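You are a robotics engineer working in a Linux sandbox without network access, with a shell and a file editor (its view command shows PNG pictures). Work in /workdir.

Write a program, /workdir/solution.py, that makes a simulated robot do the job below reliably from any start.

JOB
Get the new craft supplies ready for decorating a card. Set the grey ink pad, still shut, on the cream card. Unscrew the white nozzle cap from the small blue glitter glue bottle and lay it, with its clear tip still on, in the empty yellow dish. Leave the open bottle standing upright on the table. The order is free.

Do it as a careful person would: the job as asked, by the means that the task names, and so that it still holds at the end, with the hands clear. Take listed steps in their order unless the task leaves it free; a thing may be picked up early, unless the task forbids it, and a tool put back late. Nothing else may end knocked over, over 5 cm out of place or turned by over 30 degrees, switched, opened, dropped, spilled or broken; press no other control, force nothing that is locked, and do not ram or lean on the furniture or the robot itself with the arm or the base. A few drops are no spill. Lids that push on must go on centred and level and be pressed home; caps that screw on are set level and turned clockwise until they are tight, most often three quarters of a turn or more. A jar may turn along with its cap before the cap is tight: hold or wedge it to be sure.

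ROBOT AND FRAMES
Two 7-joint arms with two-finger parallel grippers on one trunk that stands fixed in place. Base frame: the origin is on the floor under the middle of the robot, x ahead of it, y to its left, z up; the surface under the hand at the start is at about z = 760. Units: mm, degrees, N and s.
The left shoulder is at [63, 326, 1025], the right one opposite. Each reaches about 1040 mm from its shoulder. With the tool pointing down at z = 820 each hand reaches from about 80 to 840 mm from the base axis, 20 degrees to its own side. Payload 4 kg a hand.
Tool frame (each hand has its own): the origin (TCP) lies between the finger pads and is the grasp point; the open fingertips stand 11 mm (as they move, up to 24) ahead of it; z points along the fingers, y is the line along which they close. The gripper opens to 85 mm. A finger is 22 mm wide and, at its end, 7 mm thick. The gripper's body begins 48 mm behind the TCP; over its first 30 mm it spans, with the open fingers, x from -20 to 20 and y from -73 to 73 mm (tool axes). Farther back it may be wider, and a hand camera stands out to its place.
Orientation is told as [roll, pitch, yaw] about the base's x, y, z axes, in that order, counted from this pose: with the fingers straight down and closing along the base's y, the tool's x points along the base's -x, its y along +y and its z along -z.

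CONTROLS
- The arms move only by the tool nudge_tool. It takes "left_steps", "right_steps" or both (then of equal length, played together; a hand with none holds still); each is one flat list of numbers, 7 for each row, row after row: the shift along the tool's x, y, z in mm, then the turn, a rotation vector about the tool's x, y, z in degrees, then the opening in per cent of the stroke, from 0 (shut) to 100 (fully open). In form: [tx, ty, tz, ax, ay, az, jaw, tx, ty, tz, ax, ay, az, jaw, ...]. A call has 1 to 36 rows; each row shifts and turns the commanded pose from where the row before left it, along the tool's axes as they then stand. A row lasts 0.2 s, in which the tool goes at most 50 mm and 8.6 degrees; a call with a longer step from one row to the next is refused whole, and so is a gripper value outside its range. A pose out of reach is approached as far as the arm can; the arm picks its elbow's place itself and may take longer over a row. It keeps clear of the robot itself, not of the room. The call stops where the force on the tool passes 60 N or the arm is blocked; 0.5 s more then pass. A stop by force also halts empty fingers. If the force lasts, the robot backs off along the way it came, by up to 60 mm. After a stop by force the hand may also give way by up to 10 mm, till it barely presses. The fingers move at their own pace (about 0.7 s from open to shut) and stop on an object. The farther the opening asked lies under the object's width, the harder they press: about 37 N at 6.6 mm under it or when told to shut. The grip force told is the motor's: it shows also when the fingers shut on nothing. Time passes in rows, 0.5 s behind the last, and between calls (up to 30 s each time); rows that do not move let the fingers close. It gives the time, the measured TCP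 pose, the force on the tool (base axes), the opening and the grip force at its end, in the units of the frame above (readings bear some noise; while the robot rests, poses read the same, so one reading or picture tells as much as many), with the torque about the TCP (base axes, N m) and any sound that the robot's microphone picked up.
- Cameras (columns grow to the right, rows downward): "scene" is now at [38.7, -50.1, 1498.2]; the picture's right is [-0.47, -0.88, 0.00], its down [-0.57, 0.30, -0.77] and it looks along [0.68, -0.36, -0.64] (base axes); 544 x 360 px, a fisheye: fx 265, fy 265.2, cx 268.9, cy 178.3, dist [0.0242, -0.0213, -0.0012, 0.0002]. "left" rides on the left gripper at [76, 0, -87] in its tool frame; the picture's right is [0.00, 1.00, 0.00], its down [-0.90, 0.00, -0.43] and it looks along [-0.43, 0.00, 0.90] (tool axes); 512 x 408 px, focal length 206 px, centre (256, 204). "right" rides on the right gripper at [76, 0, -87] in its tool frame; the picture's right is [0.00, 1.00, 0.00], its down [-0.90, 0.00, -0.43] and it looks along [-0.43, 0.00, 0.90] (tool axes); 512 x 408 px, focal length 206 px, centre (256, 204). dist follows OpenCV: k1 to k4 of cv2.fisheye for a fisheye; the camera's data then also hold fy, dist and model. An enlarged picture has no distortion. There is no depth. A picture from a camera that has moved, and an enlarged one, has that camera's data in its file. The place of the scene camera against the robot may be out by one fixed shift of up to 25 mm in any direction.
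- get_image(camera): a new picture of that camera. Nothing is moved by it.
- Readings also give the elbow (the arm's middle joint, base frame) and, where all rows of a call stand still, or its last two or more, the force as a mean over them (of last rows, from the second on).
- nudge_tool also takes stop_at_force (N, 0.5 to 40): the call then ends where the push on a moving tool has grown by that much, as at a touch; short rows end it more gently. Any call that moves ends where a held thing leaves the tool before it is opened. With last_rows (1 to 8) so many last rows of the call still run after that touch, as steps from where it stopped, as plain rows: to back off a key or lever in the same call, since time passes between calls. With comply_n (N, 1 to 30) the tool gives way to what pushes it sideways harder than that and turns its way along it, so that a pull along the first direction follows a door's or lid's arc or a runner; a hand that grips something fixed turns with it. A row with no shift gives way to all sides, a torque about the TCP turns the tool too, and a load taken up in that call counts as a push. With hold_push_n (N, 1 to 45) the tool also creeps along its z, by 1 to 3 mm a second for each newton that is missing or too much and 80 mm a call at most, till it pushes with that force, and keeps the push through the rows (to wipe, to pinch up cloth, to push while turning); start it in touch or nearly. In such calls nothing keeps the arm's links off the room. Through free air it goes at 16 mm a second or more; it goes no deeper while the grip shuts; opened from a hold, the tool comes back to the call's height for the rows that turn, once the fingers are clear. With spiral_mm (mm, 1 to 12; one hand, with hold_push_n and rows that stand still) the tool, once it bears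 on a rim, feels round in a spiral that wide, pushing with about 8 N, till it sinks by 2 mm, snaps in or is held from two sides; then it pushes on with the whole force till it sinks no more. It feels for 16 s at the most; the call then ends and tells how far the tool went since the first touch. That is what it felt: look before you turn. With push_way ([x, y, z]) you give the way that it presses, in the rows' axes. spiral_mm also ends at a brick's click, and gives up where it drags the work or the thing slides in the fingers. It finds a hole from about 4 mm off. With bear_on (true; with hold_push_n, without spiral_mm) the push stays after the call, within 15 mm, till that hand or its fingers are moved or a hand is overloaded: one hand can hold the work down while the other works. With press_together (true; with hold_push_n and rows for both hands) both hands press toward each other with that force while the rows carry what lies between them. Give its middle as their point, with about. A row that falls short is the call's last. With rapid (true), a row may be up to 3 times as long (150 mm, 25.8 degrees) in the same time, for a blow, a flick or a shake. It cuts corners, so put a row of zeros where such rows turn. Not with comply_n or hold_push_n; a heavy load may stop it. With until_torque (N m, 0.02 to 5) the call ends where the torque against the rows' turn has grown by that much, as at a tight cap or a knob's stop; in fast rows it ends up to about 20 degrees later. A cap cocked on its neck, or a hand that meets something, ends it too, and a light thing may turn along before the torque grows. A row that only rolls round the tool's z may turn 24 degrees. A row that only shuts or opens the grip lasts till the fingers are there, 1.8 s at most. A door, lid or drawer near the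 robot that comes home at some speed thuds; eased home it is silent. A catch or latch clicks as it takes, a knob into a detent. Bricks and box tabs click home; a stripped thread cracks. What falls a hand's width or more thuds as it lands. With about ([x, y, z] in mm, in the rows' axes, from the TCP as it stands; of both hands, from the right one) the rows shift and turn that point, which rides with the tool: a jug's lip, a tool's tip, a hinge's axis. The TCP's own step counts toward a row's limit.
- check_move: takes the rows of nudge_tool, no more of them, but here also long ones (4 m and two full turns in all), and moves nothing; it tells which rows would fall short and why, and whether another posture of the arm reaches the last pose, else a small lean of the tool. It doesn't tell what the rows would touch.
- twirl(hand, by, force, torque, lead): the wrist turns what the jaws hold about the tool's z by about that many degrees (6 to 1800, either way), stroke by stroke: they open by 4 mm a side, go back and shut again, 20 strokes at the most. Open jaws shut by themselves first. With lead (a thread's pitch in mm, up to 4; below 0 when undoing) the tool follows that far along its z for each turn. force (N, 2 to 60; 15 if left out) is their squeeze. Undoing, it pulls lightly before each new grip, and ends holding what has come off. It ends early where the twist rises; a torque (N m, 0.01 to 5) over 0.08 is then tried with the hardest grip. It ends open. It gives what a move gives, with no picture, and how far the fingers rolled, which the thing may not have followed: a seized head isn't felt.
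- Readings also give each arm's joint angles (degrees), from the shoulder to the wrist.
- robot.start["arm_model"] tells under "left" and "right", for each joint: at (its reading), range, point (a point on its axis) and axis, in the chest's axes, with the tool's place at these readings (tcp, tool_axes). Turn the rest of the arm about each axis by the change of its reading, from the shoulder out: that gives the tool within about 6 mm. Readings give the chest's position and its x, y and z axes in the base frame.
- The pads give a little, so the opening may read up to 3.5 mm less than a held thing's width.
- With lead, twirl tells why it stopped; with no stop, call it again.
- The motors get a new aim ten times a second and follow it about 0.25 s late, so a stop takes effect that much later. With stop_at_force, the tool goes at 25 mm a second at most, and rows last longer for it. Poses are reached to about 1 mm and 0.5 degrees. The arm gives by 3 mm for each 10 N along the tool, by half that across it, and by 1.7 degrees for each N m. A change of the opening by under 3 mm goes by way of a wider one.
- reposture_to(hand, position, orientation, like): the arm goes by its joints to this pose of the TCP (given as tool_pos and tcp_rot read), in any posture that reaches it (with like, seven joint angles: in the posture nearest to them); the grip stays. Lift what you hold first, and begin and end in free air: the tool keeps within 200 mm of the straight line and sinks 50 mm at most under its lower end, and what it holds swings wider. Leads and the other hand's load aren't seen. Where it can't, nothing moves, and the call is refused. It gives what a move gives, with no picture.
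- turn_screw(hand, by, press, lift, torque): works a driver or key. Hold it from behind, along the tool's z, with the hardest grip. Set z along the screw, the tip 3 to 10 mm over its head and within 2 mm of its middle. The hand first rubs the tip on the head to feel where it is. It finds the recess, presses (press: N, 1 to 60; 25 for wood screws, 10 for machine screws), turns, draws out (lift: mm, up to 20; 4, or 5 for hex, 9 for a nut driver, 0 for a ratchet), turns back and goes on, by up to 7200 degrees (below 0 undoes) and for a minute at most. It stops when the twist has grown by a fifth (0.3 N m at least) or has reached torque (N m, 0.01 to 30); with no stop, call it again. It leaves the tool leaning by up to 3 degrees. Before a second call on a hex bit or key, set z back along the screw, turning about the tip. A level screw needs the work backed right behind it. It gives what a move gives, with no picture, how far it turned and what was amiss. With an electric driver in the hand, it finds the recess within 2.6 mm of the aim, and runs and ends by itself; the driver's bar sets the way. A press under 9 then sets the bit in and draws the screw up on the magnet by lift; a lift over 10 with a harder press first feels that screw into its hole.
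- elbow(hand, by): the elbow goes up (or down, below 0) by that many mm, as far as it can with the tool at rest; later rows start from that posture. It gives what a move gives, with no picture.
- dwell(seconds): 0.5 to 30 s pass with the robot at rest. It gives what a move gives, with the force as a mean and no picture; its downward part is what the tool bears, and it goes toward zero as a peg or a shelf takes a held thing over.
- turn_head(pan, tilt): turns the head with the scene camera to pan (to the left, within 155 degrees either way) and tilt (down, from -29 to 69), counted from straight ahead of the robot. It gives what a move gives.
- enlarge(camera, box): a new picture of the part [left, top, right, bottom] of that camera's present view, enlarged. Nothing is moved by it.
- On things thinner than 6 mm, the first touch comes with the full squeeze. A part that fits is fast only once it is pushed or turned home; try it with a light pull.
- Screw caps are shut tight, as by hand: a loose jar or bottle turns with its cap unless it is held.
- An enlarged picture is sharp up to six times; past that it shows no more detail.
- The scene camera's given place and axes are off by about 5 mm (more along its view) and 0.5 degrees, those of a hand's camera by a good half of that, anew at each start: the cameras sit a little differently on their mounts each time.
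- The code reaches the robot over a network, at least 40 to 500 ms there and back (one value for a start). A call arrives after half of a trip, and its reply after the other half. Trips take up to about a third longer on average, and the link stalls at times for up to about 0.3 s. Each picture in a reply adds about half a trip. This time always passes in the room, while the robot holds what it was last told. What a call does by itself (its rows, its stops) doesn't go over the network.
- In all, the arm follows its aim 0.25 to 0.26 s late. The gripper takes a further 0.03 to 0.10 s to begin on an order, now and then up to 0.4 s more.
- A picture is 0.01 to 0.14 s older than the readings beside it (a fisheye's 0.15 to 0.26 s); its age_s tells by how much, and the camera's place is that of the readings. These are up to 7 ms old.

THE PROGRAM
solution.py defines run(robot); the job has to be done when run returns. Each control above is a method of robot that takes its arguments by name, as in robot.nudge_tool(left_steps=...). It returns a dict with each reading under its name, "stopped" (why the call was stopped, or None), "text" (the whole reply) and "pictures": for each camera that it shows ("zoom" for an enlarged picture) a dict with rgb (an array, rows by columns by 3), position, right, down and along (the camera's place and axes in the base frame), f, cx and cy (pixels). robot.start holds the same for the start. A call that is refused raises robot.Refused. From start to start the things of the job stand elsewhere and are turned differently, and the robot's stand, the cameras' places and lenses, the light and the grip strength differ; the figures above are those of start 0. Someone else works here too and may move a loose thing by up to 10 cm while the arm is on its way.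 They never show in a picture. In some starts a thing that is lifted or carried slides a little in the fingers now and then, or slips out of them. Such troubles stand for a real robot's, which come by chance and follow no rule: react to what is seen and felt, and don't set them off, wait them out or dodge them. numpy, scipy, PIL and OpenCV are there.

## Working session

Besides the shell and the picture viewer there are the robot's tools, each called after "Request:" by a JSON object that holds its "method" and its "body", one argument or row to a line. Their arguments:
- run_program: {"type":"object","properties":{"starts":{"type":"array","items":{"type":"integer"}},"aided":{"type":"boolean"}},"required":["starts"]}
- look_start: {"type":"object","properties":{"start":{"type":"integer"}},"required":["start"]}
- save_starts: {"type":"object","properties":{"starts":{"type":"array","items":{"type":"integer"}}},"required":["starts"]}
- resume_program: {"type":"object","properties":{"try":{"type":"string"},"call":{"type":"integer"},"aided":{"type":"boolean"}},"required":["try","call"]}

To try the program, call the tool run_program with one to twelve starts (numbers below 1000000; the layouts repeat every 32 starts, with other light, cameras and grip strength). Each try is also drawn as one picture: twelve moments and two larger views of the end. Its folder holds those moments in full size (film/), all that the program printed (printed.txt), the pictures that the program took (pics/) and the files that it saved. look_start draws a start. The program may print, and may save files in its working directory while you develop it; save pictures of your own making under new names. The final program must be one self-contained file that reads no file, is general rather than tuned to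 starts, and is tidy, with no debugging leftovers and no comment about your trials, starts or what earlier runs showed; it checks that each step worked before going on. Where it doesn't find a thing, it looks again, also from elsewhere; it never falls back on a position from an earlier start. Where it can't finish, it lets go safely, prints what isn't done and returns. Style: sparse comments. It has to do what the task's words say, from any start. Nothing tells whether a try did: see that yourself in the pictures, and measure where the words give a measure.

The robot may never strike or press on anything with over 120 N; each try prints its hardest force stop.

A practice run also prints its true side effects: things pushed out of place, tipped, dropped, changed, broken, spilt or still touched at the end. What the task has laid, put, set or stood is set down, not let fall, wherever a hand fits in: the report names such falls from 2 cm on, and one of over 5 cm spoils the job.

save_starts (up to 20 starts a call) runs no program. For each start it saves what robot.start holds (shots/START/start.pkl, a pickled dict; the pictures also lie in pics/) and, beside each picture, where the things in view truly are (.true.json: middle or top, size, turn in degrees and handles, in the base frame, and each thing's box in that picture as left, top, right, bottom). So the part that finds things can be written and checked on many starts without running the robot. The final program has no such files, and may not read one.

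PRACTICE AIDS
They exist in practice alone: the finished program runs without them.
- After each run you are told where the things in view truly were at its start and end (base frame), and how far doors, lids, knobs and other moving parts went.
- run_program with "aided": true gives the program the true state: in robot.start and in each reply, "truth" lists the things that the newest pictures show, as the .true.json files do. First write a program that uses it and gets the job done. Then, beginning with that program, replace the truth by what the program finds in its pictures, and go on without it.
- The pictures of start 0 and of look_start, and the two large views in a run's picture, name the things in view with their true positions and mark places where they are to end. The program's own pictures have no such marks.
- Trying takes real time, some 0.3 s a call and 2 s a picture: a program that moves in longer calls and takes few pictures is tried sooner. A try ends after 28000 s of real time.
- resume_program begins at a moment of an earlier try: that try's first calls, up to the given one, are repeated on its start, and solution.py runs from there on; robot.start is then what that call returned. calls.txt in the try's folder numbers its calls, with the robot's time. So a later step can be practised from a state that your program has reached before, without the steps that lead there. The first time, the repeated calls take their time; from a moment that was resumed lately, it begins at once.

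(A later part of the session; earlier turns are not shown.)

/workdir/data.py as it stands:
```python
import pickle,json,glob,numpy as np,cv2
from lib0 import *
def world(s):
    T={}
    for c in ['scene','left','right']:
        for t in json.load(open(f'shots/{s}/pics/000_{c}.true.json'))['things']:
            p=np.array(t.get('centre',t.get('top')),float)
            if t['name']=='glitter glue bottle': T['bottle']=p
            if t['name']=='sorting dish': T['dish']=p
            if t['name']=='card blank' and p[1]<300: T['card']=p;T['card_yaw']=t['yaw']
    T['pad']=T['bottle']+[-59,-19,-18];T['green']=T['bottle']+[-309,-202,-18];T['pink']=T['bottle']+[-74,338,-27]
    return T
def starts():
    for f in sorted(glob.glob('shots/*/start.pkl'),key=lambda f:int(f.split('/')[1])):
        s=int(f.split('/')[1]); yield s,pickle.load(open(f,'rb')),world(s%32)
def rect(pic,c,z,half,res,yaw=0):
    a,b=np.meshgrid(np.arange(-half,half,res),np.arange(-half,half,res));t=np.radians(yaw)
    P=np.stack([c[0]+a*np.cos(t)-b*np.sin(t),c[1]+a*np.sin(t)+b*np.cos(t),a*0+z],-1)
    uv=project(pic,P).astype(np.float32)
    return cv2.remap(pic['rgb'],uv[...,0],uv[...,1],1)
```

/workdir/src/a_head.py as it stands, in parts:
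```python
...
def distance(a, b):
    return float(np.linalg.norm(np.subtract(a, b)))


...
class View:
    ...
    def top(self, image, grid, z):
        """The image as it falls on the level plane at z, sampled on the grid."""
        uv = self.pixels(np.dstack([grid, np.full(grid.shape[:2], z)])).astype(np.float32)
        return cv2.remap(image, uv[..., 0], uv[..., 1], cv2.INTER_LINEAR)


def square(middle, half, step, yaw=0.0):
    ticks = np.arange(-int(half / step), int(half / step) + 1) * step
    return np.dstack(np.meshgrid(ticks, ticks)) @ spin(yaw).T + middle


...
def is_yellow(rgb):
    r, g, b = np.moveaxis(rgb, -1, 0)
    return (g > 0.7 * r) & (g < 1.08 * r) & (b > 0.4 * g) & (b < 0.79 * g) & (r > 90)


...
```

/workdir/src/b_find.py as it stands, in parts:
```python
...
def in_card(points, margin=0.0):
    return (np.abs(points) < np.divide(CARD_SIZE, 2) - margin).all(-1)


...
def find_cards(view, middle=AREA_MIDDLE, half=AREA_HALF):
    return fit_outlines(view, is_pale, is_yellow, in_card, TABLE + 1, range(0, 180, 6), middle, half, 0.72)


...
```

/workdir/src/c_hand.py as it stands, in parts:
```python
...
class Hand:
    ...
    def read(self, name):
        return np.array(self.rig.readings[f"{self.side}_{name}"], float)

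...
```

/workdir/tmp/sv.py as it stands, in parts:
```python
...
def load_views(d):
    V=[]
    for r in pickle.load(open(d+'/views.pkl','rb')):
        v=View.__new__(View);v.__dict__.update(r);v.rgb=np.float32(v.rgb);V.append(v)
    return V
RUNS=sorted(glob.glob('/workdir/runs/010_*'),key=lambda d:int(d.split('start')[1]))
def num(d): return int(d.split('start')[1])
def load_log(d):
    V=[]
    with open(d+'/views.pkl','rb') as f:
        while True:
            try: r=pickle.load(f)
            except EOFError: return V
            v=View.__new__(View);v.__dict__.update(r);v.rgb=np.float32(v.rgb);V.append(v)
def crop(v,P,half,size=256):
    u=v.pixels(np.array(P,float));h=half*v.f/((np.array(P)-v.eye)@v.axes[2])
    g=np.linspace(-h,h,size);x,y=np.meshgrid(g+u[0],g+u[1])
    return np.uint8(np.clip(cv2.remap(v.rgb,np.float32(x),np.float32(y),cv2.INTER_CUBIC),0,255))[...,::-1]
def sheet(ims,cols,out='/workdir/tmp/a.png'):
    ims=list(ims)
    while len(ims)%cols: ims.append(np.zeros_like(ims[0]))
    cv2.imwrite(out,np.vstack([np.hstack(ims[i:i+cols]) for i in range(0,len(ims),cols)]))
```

Request:
{"method": "run_program", "body": {
  "starts": [14,16,17,18,19,20,21,23,24,25],
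  "aided": true
}}

```text
start 14: the program ran to its end; ended at 276 s after 143 calls; force stops 0; side effects: none; picture: runs/013_start14/film.png
truly, at the start (base frame, mm): ink pad middle [630.0, -17.0, 769.0], turned -108.0 degrees; card blank middle [509.0, -94.0, 760.0], turned 12.0 degrees; glitter glue bottle middle [689.0, 2.0, 787.0], turned -32.0 degrees; sorting dish top [334.0, 179.0, 764.0], turned 161.0 degrees; beaded stick pin middle [518.0, 207.0, 812.0], turned -90.0 degrees; beaded stick pin middle [518.0, 177.0, 812.0], turned -90.0 degrees; beaded stick pin middle [518.0, 147.0, 812.0], turned -90.0 degrees; stick pin stand middle [502.0, 162.0, 780.0], turned -90.0 degrees; rubber stamp middle [495.0, 275.0, 774.0], turned -84.0 degrees; pin clutch middle [543.0, 146.0, 763.0], turned -90.0 degrees; tassel chain middle [511.0, -197.0, 764.0], turned to 0.0 degrees (shut 0.0, open 75.0); tassel chain middle [529.0, -198.0, 764.0], turned to 0.0 degrees (shut 0.0, open 75.0); flower charm middle [587.0, 202.0, 766.0], turned -61.0 degrees; tassel chain middle [526.0, -207.0, 764.0], turned to 0.0 degrees (shut 0.0, open 75.0); tassel chain middle [507.0, -206.0, 764.0], turned to 0.0 degrees (shut 0.0, open 75.0); pin clutch middle [539.0, 129.0, 763.0], turned -87.0 degrees
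truly, at the end (base frame, mm): ink pad middle [511.0, -95.0, 770.0], turned -108.0 degrees; card blank middle [509.0, -94.0, 760.0], turned 12.0 degrees; glitter glue bottle middle [668.0, -1.0, 787.0], turned -33.0 degrees; sorting dish top [334.0, 179.0, 764.0], turned 161.0 degrees; beaded stick pin middle [518.0, 207.0, 812.0], turned -90.0 degrees; beaded stick pin middle [518.0, 177.0, 812.0], turned -90.0 degrees; beaded stick pin middle [518.0, 147.0, 812.0], turned -90.0 degrees; leaf charm middle [594.0, 232.0, 765.0], turned -151.0 degrees; star charm middle [623.0, 222.0, 765.0], turned 119.0 degrees; charm dish middle [605.0, 212.0, 770.0], turned -90.0 degrees; flower charm middle [587.0, 202.0, 766.0], turned -61.0 degrees; heart charm middle [615.0, 194.0, 765.0], turned 29.0 degrees; rubber stamp middle [495.0, 275.0, 774.0], turned -84.0 degrees; card blank middle [615.0, 340.0, 760.0], turned -94.0 degrees; stick pin blank middle [585.0, 146.0, 763.0], turned -90.0 degrees; rubber stamp middle [499.0, 323.0, 774.0], turned -98.0 degrees
truly, parts that move: tassel chain turns from 0 (shut) to 75 (open) degrees: 0 at the start, 0 to 0 on the way, 0 at the end; tassel chain turns from 0 (shut) to 75 (open) degrees: 0 at the start, 0 to 0 on the way, 0 at the end; tassel chain turns from 0 (shut) to 75 (open) degrees: 0 at the start, 0 to 0 on the way, 0 at the end; tassel chain turns from 0 (shut) to 75 (open) degrees: 0 at the start, 0 to 0 on the way, 0 at the end; tassel chain turns from 0 (shut) to 75 (open) degrees: 0 at the start, 0 to 0 on the way, 0 at the end; tassel chain turns from 0 (shut) to 75 (open) degrees: 0 at the start, 0 to 0 on the way, 0 at the end; tassel chain turns from 0 (shut) to 75 (open) degrees: 0 at the start, 0 to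 0 on the way, 0 at the end; clasp swivel turns from 0 (shut) to 360 (open) degrees: 0 at the start, 0 to 0 on the way, 0 at the end
Done.

start 16: the program ran to its end; ended at 264 s after 135 calls; force stops 0; side effects: none; picture: runs/013_start16/film.png
truly, at the start (base frame, mm): ink pad middle [680.0, -17.0, 769.0], turned -108.0 degrees; card blank middle [434.0, -42.0, 760.0], turned -9.0 degrees; glitter glue bottle middle [739.0, 2.0, 787.0], turned -32.0 degrees; sorting dish top [372.0, 209.0, 764.0], turned 158.0 degrees; beaded stick pin middle [568.0, 207.0, 812.0], turned -90.0 degrees; beaded stick pin middle [568.0, 177.0, 812.0], turned -90.0 degrees; beaded stick pin middle [568.0, 147.0, 812.0], turned -90.0 degrees; stick pin stand middle [552.0, 162.0, 780.0], turned -90.0 degrees; rubber stamp middle [545.0, 275.0, 774.0], turned -84.0 degrees; rubber stamp middle [549.0, 323.0, 774.0], turned -98.0 degrees; flower charm middle [637.0, 202.0, 766.0], turned -61.0 degrees; sorting dish middle [372.0, 209.0, 770.0], turned 158.0 degrees; leaf charm middle [644.0, 232.0, 765.0], turned -151.0 degrees; charm dish middle [655.0, 212.0, 770.0], turned -90.0 degrees; ink pad lid middle [430.0, -200.0, 777.0], turned -90.0 degrees; heart charm middle [665.0, 194.0, 765.0], turned 29.0 degrees
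truly, at the end (base frame, mm): ink pad middle [438.0, -45.0, 770.0], turned -107.0 degrees; card blank middle [434.0, -42.0, 760.0], turned -9.0 degrees; glitter glue bottle middle [679.0, 0.0, 787.0], turned -32.0 degrees; sorting dish top [372.0, 209.0, 764.0], turned 158.0 degrees; beaded stick pin middle [568.0, 207.0, 812.0], turned -90.0 degrees; beaded stick pin middle [568.0, 177.0, 812.0], turned -90.0 degrees; rubber stamp middle [545.0, 275.0, 774.0], turned -84.0 degrees; leaf charm middle [644.0, 232.0, 765.0], turned -151.0 degrees; flower charm middle [637.0, 202.0, 766.0], turned -61.0 degrees; charm dish middle [655.0, 212.0, 770.0], turned -90.0 degrees; rubber stamp middle [549.0, 323.0, 774.0], turned -98.0 degrees; star charm middle [673.0, 222.0, 765.0], turned 119.0 degrees; heart charm middle [665.0, 194.0, 765.0], turned 29.0 degrees; stick pin stand middle [552.0, 162.0, 780.0], turned -90.0 degrees; charm stand middle [558.0, -420.0, 826.0], turned -90.0 degrees; card blank middle [665.0, 340.0, 760.0], turned -94.0 degrees
truly, parts that move: tassel chain turns from 0 (shut) to 75 (open) degrees: 0 at the start, 0 to 0 on the way, 0 at the end; tassel pack lid turns from 0 (shut) to 168 (open) degrees: -0 at the start, -0 to -0 on the way, -0 at the end; clasp gate turns from 0 (shut) to 32 (open) degrees: -0 at the start, -0 to -0 on the way, -0 at the end; clasp swivel turns from 0 (shut) to 360 (open) degrees: 0 at the start, 0 to 0 on the way, 0 at the end; tassel chain turns from 0 (shut) to 75 (open) degrees: 0 at the start, 0 to 0 on the way, 0 at the end; tassel chain turns from 0 (shut) to 75 (open) degrees: 0 at the start, 0 to 0 on the way, 0 at the end; tassel chain turns from 0 (shut) to 75 (open) degrees: 0 at the start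, 0 to 0 on the way, 0 at the end; tassel chain turns from 0 (shut) to 75 (open) degrees: 0 at the start, 0 to 0 on the way, 0 at the end
Done.

start 17: the program ran to its end; ended at 248 s after 135 calls; force stops 0; side effects: none; picture: runs/013_start17/film.png
truly, at the start (base frame, mm): ink pad middle [680.0, -17.0, 769.0], turned -108.0 degrees; card blank middle [504.0, -6.0, 760.0], turned -90.0 degrees; glitter glue bottle middle [739.0, 2.0, 787.0], turned -32.0 degrees; sorting dish top [444.0, 213.0, 764.0], turned -115.0 degrees; beaded stick pin middle [568.0, 207.0, 812.0], turned -90.0 degrees; beaded stick pin middle [568.0, 177.0, 812.0], turned -90.0 degrees; beaded stick pin middle [568.0, 147.0, 812.0], turned -90.0 degrees; rubber stamp middle [545.0, 275.0, 774.0], turned -84.0 degrees; ink pad lid middle [430.0, -200.0, 777.0], turned -90.0 degrees; sorting dish middle [444.0, 213.0, 770.0], turned -115.0 degrees; rubber stamp middle [549.0, 323.0, 774.0], turned -98.0 degrees; tassel pack lid middle [572.0, -237.0, 769.0], turned to -0.0 degrees (shut 0.0, open 168.0); tassel chain middle [574.0, -227.0, 764.0], turned to 0.0 degrees (shut 0.0, open 75.0); tassel chain middle [577.0, -216.0, 764.0], turned to 0.0 degrees (shut 0.0, open 75.0); tassel chain middle [579.0, -198.0, 764.0], turned to 0.0 degrees (shut 0.0, open 75.0); tassel chain middle [576.0, -236.0, 764.0], turned to 0.0 degrees (shut 0.0, open 75.0)
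truly, at the end (base frame, mm): ink pad middle [504.0, -6.0, 770.0], turned -107.0 degrees; card blank middle [504.0, -6.0, 760.0], turned -90.0 degrees; glitter glue bottle middle [701.0, 43.0, 787.0], turned -30.0 degrees; sorting dish top [444.0, 213.0, 764.0], turned -115.0 degrees; beaded stick pin middle [568.0, 207.0, 812.0], turned -90.0 degrees; beaded stick pin middle [568.0, 177.0, 812.0], turned -90.0 degrees; rubber stamp middle [545.0, 275.0, 774.0], turned -84.0 degrees; leaf charm middle [644.0, 232.0, 765.0], turned -151.0 degrees; flower charm middle [637.0, 202.0, 766.0], turned -61.0 degrees; charm dish middle [655.0, 212.0, 770.0], turned -90.0 degrees; rubber stamp middle [549.0, 323.0, 774.0], turned -98.0 degrees; star charm middle [673.0, 222.0, 765.0], turned 119.0 degrees; heart charm middle [665.0, 194.0, 765.0], turned 29.0 degrees; charm stand middle [558.0, -420.0, 826.0], turned -90.0 degrees; stick pin stand middle [552.0, 162.0, 780.0], turned -90.0 degrees; card blank middle [665.0, 340.0, 760.0], turned -94.0 degrees
truly, parts that move: tassel pack lid turns from 0 (shut) to 168 (open) degrees: -0 at the start, -0 to -0 on the way, -0 at the end; tassel chain turns from 0 (shut) to 75 (open) degrees: 0 at the start, 0 to 0 on the way, 0 at the end; tassel chain turns from 0 (shut) to 75 (open) degrees: 0 at the start, 0 to 0 on the way, 0 at the end; tassel chain turns from 0 (shut) to 75 (open) degrees: 0 at the start, 0 to 0 on the way, 0 at the end; tassel chain turns from 0 (shut) to 75 (open) degrees: 0 at the start, 0 to 0 on the way, 0 at the end; tassel chain turns from 0 (shut) to 75 (open) degrees: 0 at the start, 0 to 0 on the way, 0 at the end; tassel chain turns from 0 (shut) to 75 (open) degrees: 0 at the start, 0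 to 0 on the way, 0 at the end; tassel chain turns from 0 (shut) to 75 (open) degrees: 0 at the start, 0 to 0 on the way, 0 at the end
Done.

start 18: the program ran to its end; ended at 260 s after 124 calls; force stops 0; side effects: none; picture: runs/013_start18/film.png
truly, at the start (base frame, mm): ink pad middle [630.0, 83.0, 769.0], turned -108.0 degrees; card blank middle [513.0, 12.0, 760.0], turned 29.0 degrees; glitter glue bottle middle [689.0, 102.0, 787.0], turned -32.0 degrees; sorting dish top [262.0, -26.0, 764.0], turned -140.0 degrees; beaded stick pin middle [518.0, 277.0, 812.0], turned -90.0 degrees; beaded stick pin middle [518.0, 247.0, 812.0], turned -90.0 degrees; beaded stick pin middle [518.0, 307.0, 812.0], turned -90.0 degrees; stick pin stand middle [502.0, 262.0, 780.0], turned -90.0 degrees; pin clutch middle [543.0, 246.0, 763.0], turned -90.0 degrees; pin clutch middle [539.0, 229.0, 763.0], turned -87.0 degrees; rubber stamp middle [495.0, 375.0, 774.0], turned -84.0 degrees; pin clutch middle [540.0, 208.0, 763.0], turned -81.0 degrees; flower charm middle [587.0, 302.0, 766.0], turned -61.0 degrees; leaf charm middle [594.0, 332.0, 765.0], turned -151.0 degrees; charm dish middle [605.0, 312.0, 770.0], turned -90.0 degrees; stick pin blank middle [581.0, 232.0, 763.0], turned -87.0 degrees
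truly, at the end (base frame, mm): ink pad middle [516.0, 11.0, 770.0], turned -108.0 degrees; card blank middle [513.0, 12.0, 760.0], turned 29.0 degrees; glitter glue bottle middle [689.0, 103.0, 787.0], turned -31.0 degrees; sorting dish top [262.0, -26.0, 764.0], turned -140.0 degrees; beaded stick pin middle [518.0, 247.0, 812.0], turned -90.0 degrees; beaded stick pin middle [518.0, 277.0, 812.0], turned -90.0 degrees; beaded stick pin middle [518.0, 307.0, 812.0], turned -90.0 degrees; stick pin blank middle [585.0, 246.0, 763.0], turned -90.0 degrees; stick pin blank middle [581.0, 232.0, 763.0], turned -87.0 degrees; stick pin blank middle [581.0, 215.0, 763.0], turned -81.0 degrees; heart charm middle [615.0, 294.0, 765.0], turned 29.0 degrees; flower charm middle [587.0, 302.0, 766.0], turned -61.0 degrees; charm dish middle [605.0, 312.0, 770.0], turned -90.0 degrees; star charm middle [623.0, 322.0, 765.0], turned 119.0 degrees; leaf charm middle [594.0, 332.0, 765.0], turned -151.0 degrees; stick pin stand middle [502.0, 262.0, 780.0], turned -90.0 degrees
truly, parts that move: tassel chain turns from 0 (shut) to 75 (open) degrees: 0 at the start, 0 to 0 on the way, 0 at the end; tassel chain turns from 0 (shut) to 75 (open) degrees: 0 at the start, 0 to 0 on the way, 0 at the end; tassel chain turns from 0 (shut) to 75 (open) degrees: 0 at the start, 0 to 0 on the way, 0 at the end; tassel pack lid turns from 0 (shut) to 168 (open) degrees: -0 at the start, -0 to -0 on the way, -0 at the end; tassel chain turns from 0 (shut) to 75 (open) degrees: 0 at the start, 0 to 0 on the way, 0 at the end; tassel chain turns from 0 (shut) to 75 (open) degrees: 0 at the start, 0 to 0 on the way, 0 at the end; tassel chain turns from 0 (shut) to 75 (open) degrees: 0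 at the start, 0 to 0 on the way, 0 at the end; tassel chain turns from 0 (shut) to 75 (open) degrees: 0 at the start, 0 to 0 on the way, 0 at the end
Done.

start 19: the program ran to its end; ended at 296 s after 148 calls; force stops 0; side effects: none; picture: runs/013_start19/film.png
truly, at the start (base frame, mm): ink pad middle [680.0, 33.0, 769.0], turned -108.0 degrees; card blank middle [501.0, -32.0, 760.0], turned 134.0 degrees; glitter glue bottle middle [739.0, 52.0, 787.0], turned -32.0 degrees; sorting dish top [406.0, 256.0, 764.0], turned 69.0 degrees; beaded stick pin middle [568.0, 227.0, 812.0], turned -90.0 degrees; beaded stick pin middle [568.0, 197.0, 812.0], turned -90.0 degrees; beaded stick pin middle [568.0, 257.0, 812.0], turned -90.0 degrees; stick pin stand middle [552.0, 212.0, 780.0], turned -90.0 degrees; rubber stamp middle [545.0, 325.0, 774.0], turned -84.0 degrees; sorting dish middle [406.0, 256.0, 770.0], turned 69.0 degrees; rubber stamp middle [549.0, 373.0, 774.0], turned -98.0 degrees; flower charm middle [637.0, 252.0, 766.0], turned -61.0 degrees; leaf charm middle [644.0, 282.0, 765.0], turned -151.0 degrees; charm dish middle [655.0, 262.0, 770.0], turned -90.0 degrees; ink pad lid middle [430.0, -150.0, 777.0], turned -90.0 degrees; stick pin blank middle [631.0, 182.0, 763.0], turned -87.0 degrees
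truly, at the end (base frame, mm): ink pad middle [501.0, -33.0, 770.0], turned -108.0 degrees; card blank middle [501.0, -32.0, 760.0], turned 134.0 degrees; glitter glue bottle middle [700.0, 50.0, 787.0], turned -30.0 degrees; sorting dish top [406.0, 256.0, 764.0], turned 69.0 degrees; beaded stick pin middle [568.0, 257.0, 812.0], turned -90.0 degrees; beaded stick pin middle [568.0, 227.0, 812.0], turned -90.0 degrees; beaded stick pin middle [568.0, 197.0, 812.0], turned -90.0 degrees; flower charm middle [637.0, 252.0, 766.0], turned -61.0 degrees; charm dish middle [655.0, 262.0, 770.0], turned -90.0 degrees; leaf charm middle [644.0, 282.0, 765.0], turned -151.0 degrees; heart charm middle [665.0, 244.0, 765.0], turned 29.0 degrees; stick pin stand middle [552.0, 212.0, 780.0], turned -90.0 degrees; star charm middle [673.0, 272.0, 765.0], turned 119.0 degrees; rubber stamp middle [545.0, 325.0, 774.0], turned -84.0 degrees; stick pin blank middle [635.0, 196.0, 763.0], turned -90.0 degrees; charm stand middle [558.0, -370.0, 826.0], turned -90.0 degrees
truly, parts that move: tassel chain turns from 0 (shut) to 75 (open) degrees: 0 at the start, 0 to 0 on the way, 0 at the end; tassel chain turns from 0 (shut) to 75 (open) degrees: 0 at the start, 0 to 0 on the way, 0 at the end; tassel pack lid turns from 0 (shut) to 168 (open) degrees: -0 at the start, -0 to -0 on the way, -0 at the end; clasp swivel turns from 0 (shut) to 360 (open) degrees: 0 at the start, 0 to 0 on the way, 0 at the end; tassel chain turns from 0 (shut) to 75 (open) degrees: 0 at the start, 0 to 0 on the way, 0 at the end; tassel chain turns from 0 (shut) to 75 (open) degrees: 0 at the start, 0 to 0 on the way, 0 at the end; tassel chain turns from 0 (shut) to 75 (open) degrees: 0 at the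 start, 0 to 0 on the way, 0 at the end; clasp gate turns from 0 (shut) to 32 (open) degrees: -0 at the start, -0 to -0 on the way, -0 at the end
Done.

start 20: the program ran to its end; ended at 241 s after 146 calls; force stops 0; side effects: none; picture: runs/013_start20/film.png
truly, at the start (base frame, mm): ink pad middle [680.0, 33.0, 769.0], turned -108.0 degrees; card blank middle [521.0, 29.0, 760.0], turned -113.0 degrees; glitter glue bottle middle [739.0, 52.0, 787.0], turned -32.0 degrees; sorting dish top [320.0, 76.0, 764.0], turned -93.0 degrees; beaded stick pin middle [568.0, 257.0, 812.0], turned -90.0 degrees; beaded stick pin middle [568.0, 227.0, 812.0], turned -90.0 degrees; beaded stick pin middle [568.0, 197.0, 812.0], turned -90.0 degrees; rubber stamp middle [545.0, 325.0, 774.0], turned -84.0 degrees; rubber stamp middle [549.0, 373.0, 774.0], turned -98.0 degrees; rubber stamp middle [545.0, 421.0, 774.0], turned -87.0 degrees; stick pin stand middle [552.0, 212.0, 780.0], turned -90.0 degrees; leaf charm middle [644.0, 282.0, 765.0], turned -151.0 degrees; flower charm middle [637.0, 252.0, 766.0], turned -61.0 degrees; charm dish middle [655.0, 262.0, 770.0], turned -90.0 degrees; star charm middle [673.0, 272.0, 765.0], turned 119.0 degrees; heart charm middle [665.0, 244.0, 765.0], turned 29.0 degrees
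truly, at the end (base frame, mm): ink pad middle [521.0, 27.0, 770.0], turned -108.0 degrees; card blank middle [521.0, 29.0, 760.0], turned -113.0 degrees; glitter glue bottle middle [700.0, 51.0, 787.0], turned -30.0 degrees; sorting dish top [320.0, 76.0, 764.0], turned -93.0 degrees; beaded stick pin middle [568.0, 257.0, 812.0], turned -90.0 degrees; beaded stick pin middle [568.0, 227.0, 812.0], turned -90.0 degrees; beaded stick pin middle [568.0, 197.0, 812.0], turned -90.0 degrees; flower charm middle [637.0, 252.0, 766.0], turned -61.0 degrees; charm dish middle [655.0, 262.0, 770.0], turned -90.0 degrees; leaf charm middle [644.0, 282.0, 765.0], turned -151.0 degrees; stick pin stand middle [552.0, 212.0, 780.0], turned -90.0 degrees; heart charm middle [665.0, 244.0, 765.0], turned 29.0 degrees; charm stand middle [558.0, -370.0, 826.0], turned -90.0 degrees; rubber stamp middle [545.0, 325.0, 774.0], turned -84.0 degrees; star charm middle [673.0, 272.0, 765.0], turned 119.0 degrees; stick pin blank middle [635.0, 196.0, 763.0], turned -90.0 degrees
truly, parts that move: tassel pack lid turns from 0 (shut) to 168 (open) degrees: -0 at the start, -0 to -0 on the way, -0 at the end; clasp gate turns from 0 (shut) to 32 (open) degrees: -0 at the start, -0 to -0 on the way, -0 at the end; clasp swivel turns from 0 (shut) to 360 (open) degrees: 0 at the start, 0 to 0 on the way, 0 at the end; tassel chain turns from 0 (shut) to 75 (open) degrees: 0 at the start, 0 to 0 on the way, 0 at the end; tassel chain turns from 0 (shut) to 75 (open) degrees: 0 at the start, 0 to 0 on the way, 0 at the end; tassel chain turns from 0 (shut) to 75 (open) degrees: 0 at the start, 0 to 0 on the way, 0 at the end; clasp gate turns from 0 (shut) to 32 (open) degrees: -0 at the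 start, -0 to -0 on the way, -0 at the end; tassel chain turns from 0 (shut) to 75 (open) degrees: 0 at the start, 0 to 0 on the way, 0 at the end
Done.

start 21: the program ran to its end; ended at 244 s after 136 calls; force stops 0; side effects: none; picture: runs/013_start21/film.png
truly, at the start (base frame, mm): ink pad middle [630.0, -17.0, 769.0], turned -108.0 degrees; card blank middle [361.0, -69.0, 760.0], turned -72.0 degrees; glitter glue bottle middle [689.0, 2.0, 787.0], turned -32.0 degrees; sorting dish top [297.0, 61.0, 764.0], turned 82.0 degrees; tassel pack lid middle [522.0, -237.0, 769.0], turned to -0.0 degrees (shut 0.0, open 168.0); tassel chain middle [505.0, -226.0, 764.0], turned to 0.0 degrees (shut 0.0, open 75.0); tassel chain middle [508.0, -245.0, 764.0], turned to 0.0 degrees (shut 0.0, open 75.0); tassel chain middle [509.0, -215.0, 764.0], turned to 0.0 degrees (shut 0.0, open 75.0); tassel chain middle [506.0, -263.0, 764.0], turned to 0.0 degrees (shut 0.0, open 75.0); tassel chain middle [507.0, -206.0, 764.0], turned to 0.0 degrees (shut 0.0, open 75.0); tassel chain middle [524.0, -227.0, 764.0], turned to 0.0 degrees (shut 0.0, open 75.0); tassel chain middle [526.0, -236.0, 764.0], turned to 0.0 degrees (shut 0.0, open 75.0); tassel chain middle [527.0, -246.0, 764.0], turned to 0.0 degrees (shut 0.0, open 75.0); tassel chain middle [523.0, -255.0, 764.0], turned to 0.0 degrees (shut 0.0, open 75.0); tassel chain middle [503.0, -272.0, 764.0], turned to 0.0 degrees (shut 0.0, open 75.0); tassel chain middle [527.0, -216.0, 764.0], turned to 0.0 degrees (shut 0.0, open 75.0)
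truly, at the end (base frame, mm): card blank middle [361.0, -69.0, 760.0], turned -72.0 degrees; glitter glue bottle middle [673.0, 3.0, 787.0], turned -32.0 degrees; sorting dish top [297.0, 61.0, 764.0], turned 82.0 degrees; beaded stick pin middle [518.0, 207.0, 812.0], turned -90.0 degrees; beaded stick pin middle [518.0, 177.0, 812.0], turned -90.0 degrees; beaded stick pin middle [518.0, 147.0, 812.0], turned -90.0 degrees; leaf charm middle [594.0, 232.0, 765.0], turned -151.0 degrees; star charm middle [623.0, 222.0, 765.0], turned 119.0 degrees; charm dish middle [605.0, 212.0, 770.0], turned -90.0 degrees; flower charm middle [587.0, 202.0, 766.0], turned -61.0 degrees; heart charm middle [615.0, 194.0, 765.0], turned 29.0 degrees; rubber stamp middle [495.0, 275.0, 774.0], turned -84.0 degrees; card blank middle [615.0, 340.0, 760.0], turned -94.0 degrees; stick pin blank middle [585.0, 146.0, 763.0], turned -90.0 degrees; rubber stamp middle [499.0, 323.0, 774.0], turned -98.0 degrees; stick pin blank middle [581.0, 132.0, 763.0], turned -87.0 degrees
truly, parts that move: tassel pack lid turns from 0 (shut) to 168 (open) degrees: -0 at the start, -0 to -0 on the way, -0 at the end; tassel chain turns from 0 (shut) to 75 (open) degrees: 0 at the start, 0 to 0 on the way, 0 at the end; tassel chain turns from 0 (shut) to 75 (open) degrees: 0 at the start, 0 to 0 on the way, 0 at the end; tassel chain turns from 0 (shut) to 75 (open) degrees: 0 at the start, 0 to 0 on the way, 0 at the end; tassel chain turns from 0 (shut) to 75 (open) degrees: 0 at the start, 0 to 0 on the way, 0 at the end; tassel chain turns from 0 (shut) to 75 (open) degrees: 0 at the start, 0 to 0 on the way, 0 at the end; tassel chain turns from 0 (shut) to 75 (open) degrees: 0 at the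 start, 0 to 0 on the way, 0 at the end; tassel chain turns from 0 (shut) to 75 (open) degrees: 0 at the start, 0 to 0 on the way, 0 at the end
Done.

start 23: the program ran to its end; ended at 238 s after 130 calls; force stops 0; side effects: none; picture: runs/013_start23/film.png
truly, at the start (base frame, mm): ink pad middle [680.0, 83.0, 769.0], turned -108.0 degrees; card blank middle [532.0, 7.0, 760.0], turned 2.0 degrees; glitter glue bottle middle [739.0, 102.0, 787.0], turned -32.0 degrees; sorting dish top [382.0, 41.0, 764.0], turned 167.0 degrees; tassel pack lid middle [572.0, -137.0, 769.0], turned to -0.0 degrees (shut 0.0, open 168.0); tassel chain middle [555.0, -154.0, 764.0], turned to 0.0 degrees (shut 0.0, open 75.0); tassel chain middle [556.0, -163.0, 764.0], turned to 0.0 degrees (shut 0.0, open 75.0); tassel chain middle [557.0, -135.0, 764.0], turned to 0.0 degrees (shut 0.0, open 75.0); tassel chain middle [555.0, -126.0, 764.0], turned to 0.0 degrees (shut 0.0, open 75.0); tassel chain middle [573.0, -155.0, 764.0], turned to 0.0 degrees (shut 0.0, open 75.0); tassel chain middle [559.0, -115.0, 764.0], turned to 0.0 degrees (shut 0.0, open 75.0); tassel chain middle [571.0, -173.0, 764.0], turned to 0.0 degrees (shut 0.0, open 75.0); tassel chain middle [575.0, -164.0, 764.0], turned to 0.0 degrees (shut 0.0, open 75.0); tassel chain middle [577.0, -146.0, 764.0], turned to 0.0 degrees (shut 0.0, open 75.0); tassel chain middle [576.0, -136.0, 764.0], turned to 0.0 degrees (shut 0.0, open 75.0); tassel chain middle [574.0, -127.0, 764.0], turned to 0.0 degrees (shut 0.0, open 75.0)
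truly, at the end (base frame, mm): ink pad middle [534.0, 8.0, 770.0], turned -107.0 degrees; card blank middle [532.0, 7.0, 760.0], turned 2.0 degrees; glitter glue bottle middle [720.0, 106.0, 787.0], turned -31.0 degrees; sorting dish top [382.0, 41.0, 764.0], turned 167.0 degrees; beaded stick pin middle [568.0, 247.0, 812.0], turned -90.0 degrees; beaded stick pin middle [568.0, 277.0, 812.0], turned -90.0 degrees; beaded stick pin middle [568.0, 307.0, 812.0], turned -90.0 degrees; stick pin stand middle [552.0, 262.0, 780.0], turned -90.0 degrees; flower charm middle [637.0, 302.0, 766.0], turned -61.0 degrees; stick pin blank middle [631.0, 232.0, 763.0], turned -87.0 degrees; stick pin blank middle [635.0, 246.0, 763.0], turned -90.0 degrees; stick pin blank middle [631.0, 215.0, 763.0], turned -81.0 degrees; heart charm middle [665.0, 294.0, 765.0], turned 29.0 degrees; charm stand middle [558.0, -320.0, 826.0], turned -90.0 degrees; charm dish middle [655.0, 312.0, 770.0], turned -90.0 degrees; leaf charm middle [644.0, 332.0, 765.0], turned -151.0 degrees
truly, parts that move: tassel pack lid turns from 0 (shut) to 168 (open) degrees: -0 at the start, -0 to -0 on the way, -0 at the end; tassel chain turns from 0 (shut) to 75 (open) degrees: 0 at the start, 0 to 0 on the way, 0 at the end; tassel chain turns from 0 (shut) to 75 (open) degrees: 0 at the start, 0 to 0 on the way, 0 at the end; tassel chain turns from 0 (shut) to 75 (open) degrees: 0 at the start, 0 to 0 on the way, 0 at the end; tassel chain turns from 0 (shut) to 75 (open) degrees: 0 at the start, 0 to 0 on the way, 0 at the end; tassel chain turns from 0 (shut) to 75 (open) degrees: 0 at the start, 0 to 0 on the way, 0 at the end; tassel chain turns from 0 (shut) to 75 (open) degrees: 0 at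 the start, 0 to 0 on the way, 0 at the end; tassel chain turns from 0 (shut) to 75 (open) degrees: 0 at the start, 0 to 0 on the way, 0 at the end
Setback: the left hand did not get there: stopped in row 17 (left hand): the held thing left the tool; the commanded pose is now the measured one.
Done.

start 24: the program ran to its end; ended at 522 s after 259 calls; force stops 0; side effects: none; picture: runs/013_start24/film.png
truly, at the start (base frame, mm): ink pad middle [630.0, 33.0, 769.0], turned -108.0 degrees; card blank middle [424.0, -34.0, 760.0], turned -6.0 degrees; glitter glue bottle middle [689.0, 52.0, 787.0], turned -32.0 degrees; sorting dish top [265.0, 47.0, 764.0], turned 122.0 degrees; beaded stick pin middle [518.0, 227.0, 812.0], turned -90.0 degrees; beaded stick pin middle [518.0, 197.0, 812.0], turned -90.0 degrees; beaded stick pin middle [518.0, 257.0, 812.0], turned -90.0 degrees; stick pin stand middle [502.0, 212.0, 780.0], turned -90.0 degrees; rubber stamp middle [495.0, 325.0, 774.0], turned -84.0 degrees; flower charm middle [587.0, 252.0, 766.0], turned -61.0 degrees; charm dish middle [605.0, 262.0, 770.0], turned -90.0 degrees; leaf charm middle [594.0, 282.0, 765.0], turned -151.0 degrees; stick pin blank middle [581.0, 182.0, 763.0], turned -87.0 degrees; stick pin blank middle [585.0, 196.0, 763.0], turned -90.0 degrees; heart charm middle [615.0, 244.0, 765.0], turned 29.0 degrees; stick pin blank middle [581.0, 165.0, 763.0], turned -81.0 degrees
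truly, at the end (base frame, mm): ink pad middle [620.0, 63.0, 769.0], turned -122.0 degrees; card blank middle [424.0, -34.0, 760.0], turned -6.0 degrees; glitter glue bottle middle [710.0, 72.0, 787.0], turned -31.0 degrees; sorting dish top [265.0, 47.0, 764.0], turned 122.0 degrees; beaded stick pin middle [518.0, 257.0, 812.0], turned -90.0 degrees; beaded stick pin middle [518.0, 227.0, 812.0], turned -90.0 degrees; beaded stick pin middle [518.0, 197.0, 812.0], turned -90.0 degrees; charm dish middle [605.0, 262.0, 770.0], turned -90.0 degrees; heart charm middle [615.0, 244.0, 765.0], turned 29.0 degrees; flower charm middle [587.0, 252.0, 766.0], turned -61.0 degrees; star charm middle [623.0, 272.0, 765.0], turned 119.0 degrees; leaf charm middle [594.0, 282.0, 765.0], turned -151.0 degrees; stick pin blank middle [585.0, 196.0, 763.0], turned -90.0 degrees; stick pin blank middle [581.0, 182.0, 763.0], turned -87.0 degrees; stick pin blank middle [581.0, 165.0, 763.0], turned -81.0 degrees; stick pin stand middle [502.0, 212.0, 780.0], turned -90.0 degrees
truly, parts that move: tassel pack lid turns from 0 (shut) to 168 (open) degrees: -0 at the start, -0 to -0 on the way, -0 at the end; tassel chain turns from 0 (shut) to 75 (open) degrees: 0 at the start, 0 to 0 on the way, 0 at the end; tassel chain turns from 0 (shut) to 75 (open) degrees: 0 at the start, 0 to 0 on the way, 0 at the end; tassel chain turns from 0 (shut) to 75 (open) degrees: 0 at the start, 0 to 0 on the way, 0 at the end; tassel chain turns from 0 (shut) to 75 (open) degrees: 0 at the start, 0 to 0 on the way, 0 at the end; tassel chain turns from 0 (shut) to 75 (open) degrees: 0 at the start, 0 to 0 on the way, 0 at the end; tassel chain turns from 0 (shut) to 75 (open) degrees: 0 at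 the start, 0 to 0 on the way, 0 at the end; tassel chain turns from 0 (shut) to 75 (open) degrees: 0 at the start, 0 to 0 on the way, 0 at the end
Setback: the place to set it down is not where it was.
Setback: the place to set it down is not where it was.
Setback: the place to set it down is not where it was.
Setback: the place to set it down is not where it was.
Setback: the place to set it down is not where it was.
Not done: the grey ink pad is not on the cream card.

start 25: the program ran to its end; ended at 265 s after 130 calls; force stops 0; side effects: none; picture: runs/013_start25/film.png
truly, at the start (base frame, mm): ink pad middle [630.0, 33.0, 769.0], turned -108.0 degrees; card blank middle [348.0, 4.0, 760.0], turned -63.0 degrees; glitter glue bottle middle [689.0, 52.0, 787.0], turned -32.0 degrees; sorting dish top [391.0, 217.0, 764.0], turned -92.0 degrees; beaded stick pin middle [518.0, 257.0, 812.0], turned -90.0 degrees; rubber stamp middle [499.0, 373.0, 774.0], turned -98.0 degrees; beaded stick pin middle [517.0, 227.0, 812.0], turned -90.0 degrees; rubber stamp middle [495.0, 421.0, 774.0], turned -87.0 degrees; rubber stamp middle [495.0, 325.0, 774.0], turned -84.0 degrees; beaded stick pin middle [518.0, 197.0, 812.0], turned -90.0 degrees; card blank middle [615.0, 390.0, 760.0], turned -94.0 degrees; leaf charm middle [594.0, 282.0, 765.0], turned -151.0 degrees; charm dish middle [605.0, 262.0, 770.0], turned -90.0 degrees; flower charm middle [587.0, 252.0, 766.0], turned -61.0 degrees; star charm middle [623.0, 272.0, 765.0], turned 119.0 degrees; ink pad lid middle [380.0, -150.0, 777.0], turned -90.0 degrees
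truly, at the end (base frame, mm): card blank middle [348.0, 4.0, 760.0], turned -63.0 degrees; glitter glue bottle middle [689.0, 53.0, 787.0], turned -32.0 degrees; sorting dish top [391.0, 217.0, 764.0], turned -92.0 degrees; beaded stick pin middle [518.0, 257.0, 812.0], turned -90.0 degrees; beaded stick pin middle [517.0, 227.0, 812.0], turned -90.0 degrees; beaded stick pin middle [518.0, 197.0, 812.0], turned -90.0 degrees; charm dish middle [605.0, 262.0, 770.0], turned -90.0 degrees; heart charm middle [615.0, 244.0, 765.0], turned 29.0 degrees; flower charm middle [587.0, 252.0, 766.0], turned -61.0 degrees; star charm middle [623.0, 272.0, 765.0], turned 119.0 degrees; leaf charm middle [594.0, 282.0, 765.0], turned -151.0 degrees; stick pin blank middle [585.0, 196.0, 763.0], turned -90.0 degrees; stick pin blank middle [581.0, 182.0, 763.0], turned -87.0 degrees; stick pin blank middle [581.0, 165.0, 763.0], turned -81.0 degrees; stick pin stand middle [502.0, 212.0, 780.0], turned -90.0 degrees; rubber stamp middle [495.0, 325.0, 774.0], turned -84.0 degrees
truly, parts that move: tassel pack lid turns from 0 (shut) to 168 (open) degrees: -0 at the start, -0 to -0 on the way, -0 at the end; tassel chain turns from 0 (shut) to 75 (open) degrees: 0 at the start, 0 to 0 on the way, 0 at the end; tassel chain turns from 0 (shut) to 75 (open) degrees: 0 at the start, 0 to 0 on the way, 0 at the end; tassel chain turns from 0 (shut) to 75 (open) degrees: 0 at the start, 0 to 0 on the way, 0 at the end; tassel chain turns from 0 (shut) to 75 (open) degrees: 0 at the start, 0 to 0 on the way, 0 at the end; tassel chain turns from 0 (shut) to 75 (open) degrees: 0 at the start, 0 to 0 on the way, 0 at the end; tassel chain turns from 0 (shut) to 75 (open) degrees: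 0 at the start, 0 to 0 on the way, 0 at the end; tassel chain turns from 0 (shut) to 75 (open) degrees: 0 at the start, 0 to 0 on the way, 0 at the end
Done.
```

```bash
cd /workdir && cat > tmp/summ.py <<'E'
import sys,re,glob,numpy as np
for d in sorted(sum((glob.glob(a) for a in sys.argv[1:]),[]),key=lambda d:int(d.split('start')[1])):
    L=open(d+'/dev.txt').read().split('\n');H={}
    for l in L:
        for n,c,y,t in re.findall(r'\[([a-z ]+) \[([-\d, ]+)\] y(\S+) t(\S+)\]',l): H.setdefault(n,[]).append((eval(c),t))
    cap=H.get('nozzle cap',[None])[-1];dish=H.get('sorting dish',[None])[-1]
    S=[(L[i-1].split()[0],l[8:60]) for i,l in enumerate(L) if l.startswith('SETBACK')]
    print(d.split('/')[-1],'cap',cap,'dish',dish and dish[0][:2],'n',{k[:6]:len(v) for k,v in H.items() if k in('card blank','sorting dish')},len(S),S[:3])
E
python tmp/summ.py 'runs/013_*' 'runs/012_*'; grep -n -B3 -A6 "SETBACK" runs/013_start23/dev.txt | cut -c1-280;  grep SCENE runs/013_start23/dev.txt; grep -m1 -B12 SETBACK runs/013_start24/dev.txt | cut -c1-200;grep -m1 SCENE runs/013_start24/dev.txt
```

```text
012_start0 cap ((477, -33, 776), '0') dish (476, -32) n {'card b': 1, 'sortin': 2} 0 []
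012_start4 cap ((400, 189, 777), '0') dish (399, 190) n {'card b': 2, 'sortin': 2} 0 []
012_start5 cap ((391, -45, 776), '1') dish (391, -46) n {'card b': 2, 'sortin': 2} 0 []
012_start6 cap ((411, 116, 772), '0') dish (412, -2) n {'card b': 2, 'sortin': 2} 1 [('141', 'the place to set it down is not where it was')]
012_start9 cap ((352, 70, 776), '1') dish (350, 70) n {'card b': 1, 'sortin': 2} 0 []
012_start10 cap ((299, 182, 775), '0') dish (299, 181) n {'card b': 2, 'sortin': 2} 0 []
013_start14 cap ((334, 178, 775), '0') dish (334, 179) n {'card b': 2, 'sortin': 2} 0 []
013_start16 cap ((371, 208, 776), '0') dish (372, 209) n {'card b': 2, 'sortin': 2} 0 []
013_start17 cap ((443, 216, 776), '1') dish (444, 213) n {'card b': 2, 'sortin': 2} 0 []
013_start18 cap ((262, -24, 776), '0') dish (262, -26) n {'card b': 2, 'sortin': 2} 0 []
013_start19 cap ((408, 253, 776), '1') dish (406, 256) n {'card b': 2, 'sortin': 2} 0 []
013_start20 cap ((324, 75, 776), '1') dish (320, 76) n {'card b': 1, 'sortin': 2} 0 []
013_start21 cap ((298, 61, 775), '0') dish (297, 61) n {'card b': 2, 'sortin': 2} 0 []
013_start23 cap ((525, 144, 771), '0') dish (382, 41) n {'card b': 1, 'sortin': 2} 1 [('116', 'the left hand did not get there: stopped in row 17 (')]
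013_start24 cap ((266, 48, 776), '1') dish (265, 47) n {'card b': 2, 'sortin': 2} 5 [('25', 'the place to set it down is not where it was'), ('52', 'the place to set it down is not where it was'), ('86', 'the place to set it down is not where it was')]
013_start25 cap ((392, 217, 775), '0') dish (391, 217) n {'card b': 2, 'sortin': 2} 0 []
116-114 open_bottle>park_right>grip r t205.7 p 641.6,-350.8,1029.6 r 0.3,65.1,-169.6 F 0.2,0.5,-0.3 T 0.02 w 85.2
117-115 open_bottle>lay_cap l t208.5 p 720.1,167.4,853.5 r -0.1,0.0,160.2 F 0.1,-0.1,0.1 T -0.01 w 18.5
118-116 lay_cap>deliver>carry l t212.5 p 494.9,102.3,825.1 r 0.0,0.0,160.2 F 0.3,-1.8,-0.4 T 0.02 w 5.6 STOP in row 17 (left hand): the held thing left the tool; the commanded  [tip cap [525, 144, 780] y-96.0 t0] [nozzle cap [525, 144, 771] y-96.0 t0]
119:SETBACK the left hand did not get there: stopped in row 17 (left hand): the held thing left the tool; the commanded pose is now the measured one
120-117 stand_back>grip l t213.5 p 495.7,103.5,825.1 r -0.1,0.0,160.2 F -0.6,-0.1,-0.7 T 0.02 w 5.6
121-118 stand_back>feel l t215.0 p 495.6,103.7,840.9 r -0.1,0.0,160.2 F 0.3,-0.1,-0.1 T 0.03 w 5.6
122-119 stand_back l t216.6 p 495.7,104.0,931.2 r -0.1,0.1,160.3 F 0.8,0.5,0.0 T 0.02 w 5.6
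123-120 stand_back>grip l t218.1 p 495.7,103.6,931.0 r -0.1,0.0,160.2 F 0.1,-0.3,0.1 T 0.01 w 85.4
124-121 survey>look_from>travel l t220.2 p 449.5,271.4,1009.1 r 0.1,0.1,179.9 F -0.3,-0.2,0.5 T 0.01 w 85.4
125-122 survey>look_from>look l
SCENE pad=('682.0,85.0', 253, 2.33, -0.001) card=('534.0,8.0', 0, 4.5, -0.0) dish=('384.0,44.0', 0, 2.72, 0.105) bottle=('740.8,104.3', 0, 2.13, 0.0) cap=None capped=True views=5
SCENE pad=('534.5,8.5', 253, 3.94, 0.0) card=('534.0,8.0', 0, 4.49, 0.001) dish=('382.0,42.0', 0, 2.7, 0.104) bottle=('741.0,104.8', 0, 2.06, 0.0) cap=None capped=True views=5
SCENE pad=('534.5,8.5', 253, 3.92, 0.001) card=('534.0,8.0', 0, 4.5, 0.0) dish=('382.0,42.0', 0, 2.7, 0.104) bottle=('723.2,104.6', 0, 1.61, 0.0) cap=None capped=False views=5
14 move_pad>grip l t42.6 p 609.2,250.1,1008.6 r 0.1,21.7,180.0 F -0.1,0.0,0.3 T 0.01 w 62.5
15 move_pad>travel l t45.3 p 597.0,43.9,861.6 r 0.0,22.0,161.9 F -0.6,-0.6,0.2 T -0.01 w 62.5
16 move_pad>look l
17 move_pad l t47.3 p 609.7,41.1,826.7 r 0.0,21.9,161.9 F 0.5,0.3,-0.1 T -0.01 w 62.5
18 move_pad>creep l t49.9 p 625.9,35.0,786.2 r 0.0,22.1,162.4 F 0.7,0.2,0.5 T -0.03 w 62.5
19 move_pad>look l
20 move_pad>creep l t51.6 p 624.6,36.2,786.1 r 0.0,22.1,161.9 F -0.3,-0.5,1.1 T -0.01 w 62.5
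21 move_pad>take>grip l t53.1 p 624.6,36.1,786.2 r 0.0,22.1,161.9 F 0.0,0.0,0.4 T -0.02 w 41.7
22 move_pad>deliver>carry l t57.5 p 741.2,45.4,819.5 r 0.0,22.1,161.9 F 0.9,0.1,0.0 T 0.02 w 41.7 [ink pad [748, 43, 802] y-108.0 t0] [ink pad lid [748, 43, 811] y-108.0 t0]
23 move_pad>deliver>look l
24 move_pad>deliver>carry l t62.3 p 646.2,76.7,845.7 r -0.1,22.1,161.9 F -0.4,0.3,-0.4 T 0.01 w 41.7 [ink pad [653, 75, 828] y-108.0 t0] [ink pad lid [653, 75, 837] y-108.0 t0]
25 move_pad>deliver>look l
SETBACK the place to set it down is not where it was
SCENE pad=('630.2,32.8', 252, 2.24, -0.0) card=('793.0,22.0', 72, 1.52, 0.005) dish=('267.0,46.0', 0, 1.75, 0.114) bottle=('689.7,51.4', 0, 1.83, 0.0) cap=None capped=True views=5
```

```bash
cd /workdir && grep -m1 -B5 -A1 "SETBACK" runs/011_start7/dev.txt | cut -c1-300; cat > tmp/t8.py <<'E'
exec(open('/workdir/tmp/sv.py').read())
import re
ST={}
for d in sorted(glob.glob('runs/013_*')+glob.glob('runs/012_*'))+RUNS:
    W=world(num(d))
    V=[v for v in load_log(d) if 'look_from' in v.where][:10] if '010' not in d else load_views(d)
    for v in V:
        for c in find_cards(v):
            k=min((k for k in W if k!='card_yaw'),key=lambda k:distance(W[k][:2],c.xy));k=k if distance(W[k][:2],c.xy)<25 else '?%d,%d'%tuple(np.round((c.xy-W['bottle'][:2])/50)*50)
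            g=square(c.xy,70,2,c.yaw);rgb=v.top(v.rgb,g,761);seen=(v.top(v.seen,g,761)>0)&in_card(square(0,70,2),8)&~is_yellow(rgb)
            G=cv2.blur(rgb,(3,3));G=(G[...,1]-(G[...,0]+G[...,2])/2)/np.maximum(G[...,1],1)
            if seen.any(): ST.setdefault(k,[]).append((c.score,c.tint,*np.percentile(G[seen],[10,20,30])))
for k in sorted(ST):
    a=np.array(ST[k]);print(k,len(a),' | '.join('%.3f %.3f %.3f %.3f'%tuple(np.percentile(c,[0,5,50,100])) for c in a.T))
V=[v for v in load_log('runs/013_start23') if v.n>120]
sheet([crop(v,(525,144,770),50,200) for v in V],5)
E
python tmp/t8.py
```

```text
20 run>move_pad>creep>go>nudge l t43.3 p 628.3,-16.3,784.8 r -0.1,12.1,161.7 F 0.7,-0.3,0.2 T 0.04 w 62.4
21 run>move_pad>look l
22 run>move_pad>creep>go>nudge l t44.2 p 628.2,-16.2,786.2 r 0.2,11.7,162.3 F 0.4,-0.2,0.0 T -0.05 w 62.4
23 run>move_pad>take>grip>nudge l t45.4 p 628.2,-16.2,786.1 r 0.2,11.7,162.3 F 0.3,0.3,-0.7 T 0.03 w 41.8
24 move_pad>deliver>carry>go>nudge l t49.6 p 375.3,-83.5,816.7 r 0.0,11.8,162.1 F -1.2,-0.9,0.7 T 0.02 w 30.5 STOP stopped in row 18 (left hand): the held thing left the tool; the commanded pose is now the measured one [ink pad [428, -46, 774] y-85.0 t180] [ink pad lid [428, -46, 766] y-85.0 t180]
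SETBACK the left hand did not get there: stopped in row 18 (left hand): the held thing left the tool; the commanded pose is now the measured one
25 run>stand_back>grip>nudge l t50.4 p 377.2,-82.3,816.5 r -0.2,12.0,162.2 F -0.5,0.4,-0.5 T 0.01 w 30.5
?-300,450 2 0.487 0.489 0.509 0.531 | 0.008 0.010 0.019 0.030 | -0.022 -0.021 -0.012 -0.001 | -0.006 -0.006 -0.003 -0.000 | 0.000 0.000 0.001 0.001
?-350,300 2 0.726 0.728 0.745 0.765 | -0.000 0.000 0.001 0.002 | -0.014 -0.014 -0.008 -0.001 | -0.001 -0.001 -0.000 -0.000 | -0.000 -0.000 0.001 0.002
?-400,300 4 0.291 0.334 0.591 0.611 | -0.071 -0.064 -0.026 -0.023 | -0.139 -0.134 -0.097 -0.085 | -0.123 -0.115 -0.067 -0.064 | -0.104 -0.095 -0.044 -0.041
?-400,350 12 0.337 0.379 0.499 0.620 | -0.038 -0.035 -0.001 0.015 | -0.099 -0.096 -0.072 -0.001 | -0.082 -0.081 -0.036 0.002 | -0.064 -0.063 -0.019 0.003
?-400,400 7 0.443 0.444 0.528 0.670 | -0.044 -0.043 -0.022 -0.001 | -0.111 -0.107 -0.083 -0.034 | -0.086 -0.081 -0.062 -0.021 | -0.072 -0.067 -0.040 -0.011
?-400,450 1 0.382 0.382 0.382 0.382 | -0.004 -0.004 -0.004 -0.004 | -0.026 -0.026 -0.026 -0.026 | -0.008 -0.008 -0.008 -0.008 | -0.001 -0.001 -0.001 -0.001
?-450,350 2 0.368 0.381 0.501 0.634 | -0.043 -0.041 -0.021 -0.000 | -0.108 -0.103 -0.055 -0.001 | -0.077 -0.073 -0.039 -0.001 | -0.058 -0.055 -0.029 -0.000
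?100,-50 4 0.740 0.741 0.750 0.767 | 0.005 0.005 0.006 0.015 | -0.093 -0.089 -0.060 -0.037 | -0.070 -0.066 -0.039 -0.023 | -0.054 -0.050 -0.024 -0.012
card 194 0.271 0.496 0.930 0.984 | -0.002 -0.000 0.011 0.043 | -0.018 -0.009 0.004 0.038 | -0.010 -0.001 0.008 0.039 | -0.005 -0.000 0.010 0.041
pink 141 0.246 0.281 0.915 0.960 | -0.127 -0.115 -0.050 0.006 | -0.129 -0.118 -0.056 0.003 | -0.128 -0.117 -0.054 0.004 | -0.127 -0.116 -0.051 0.005
```

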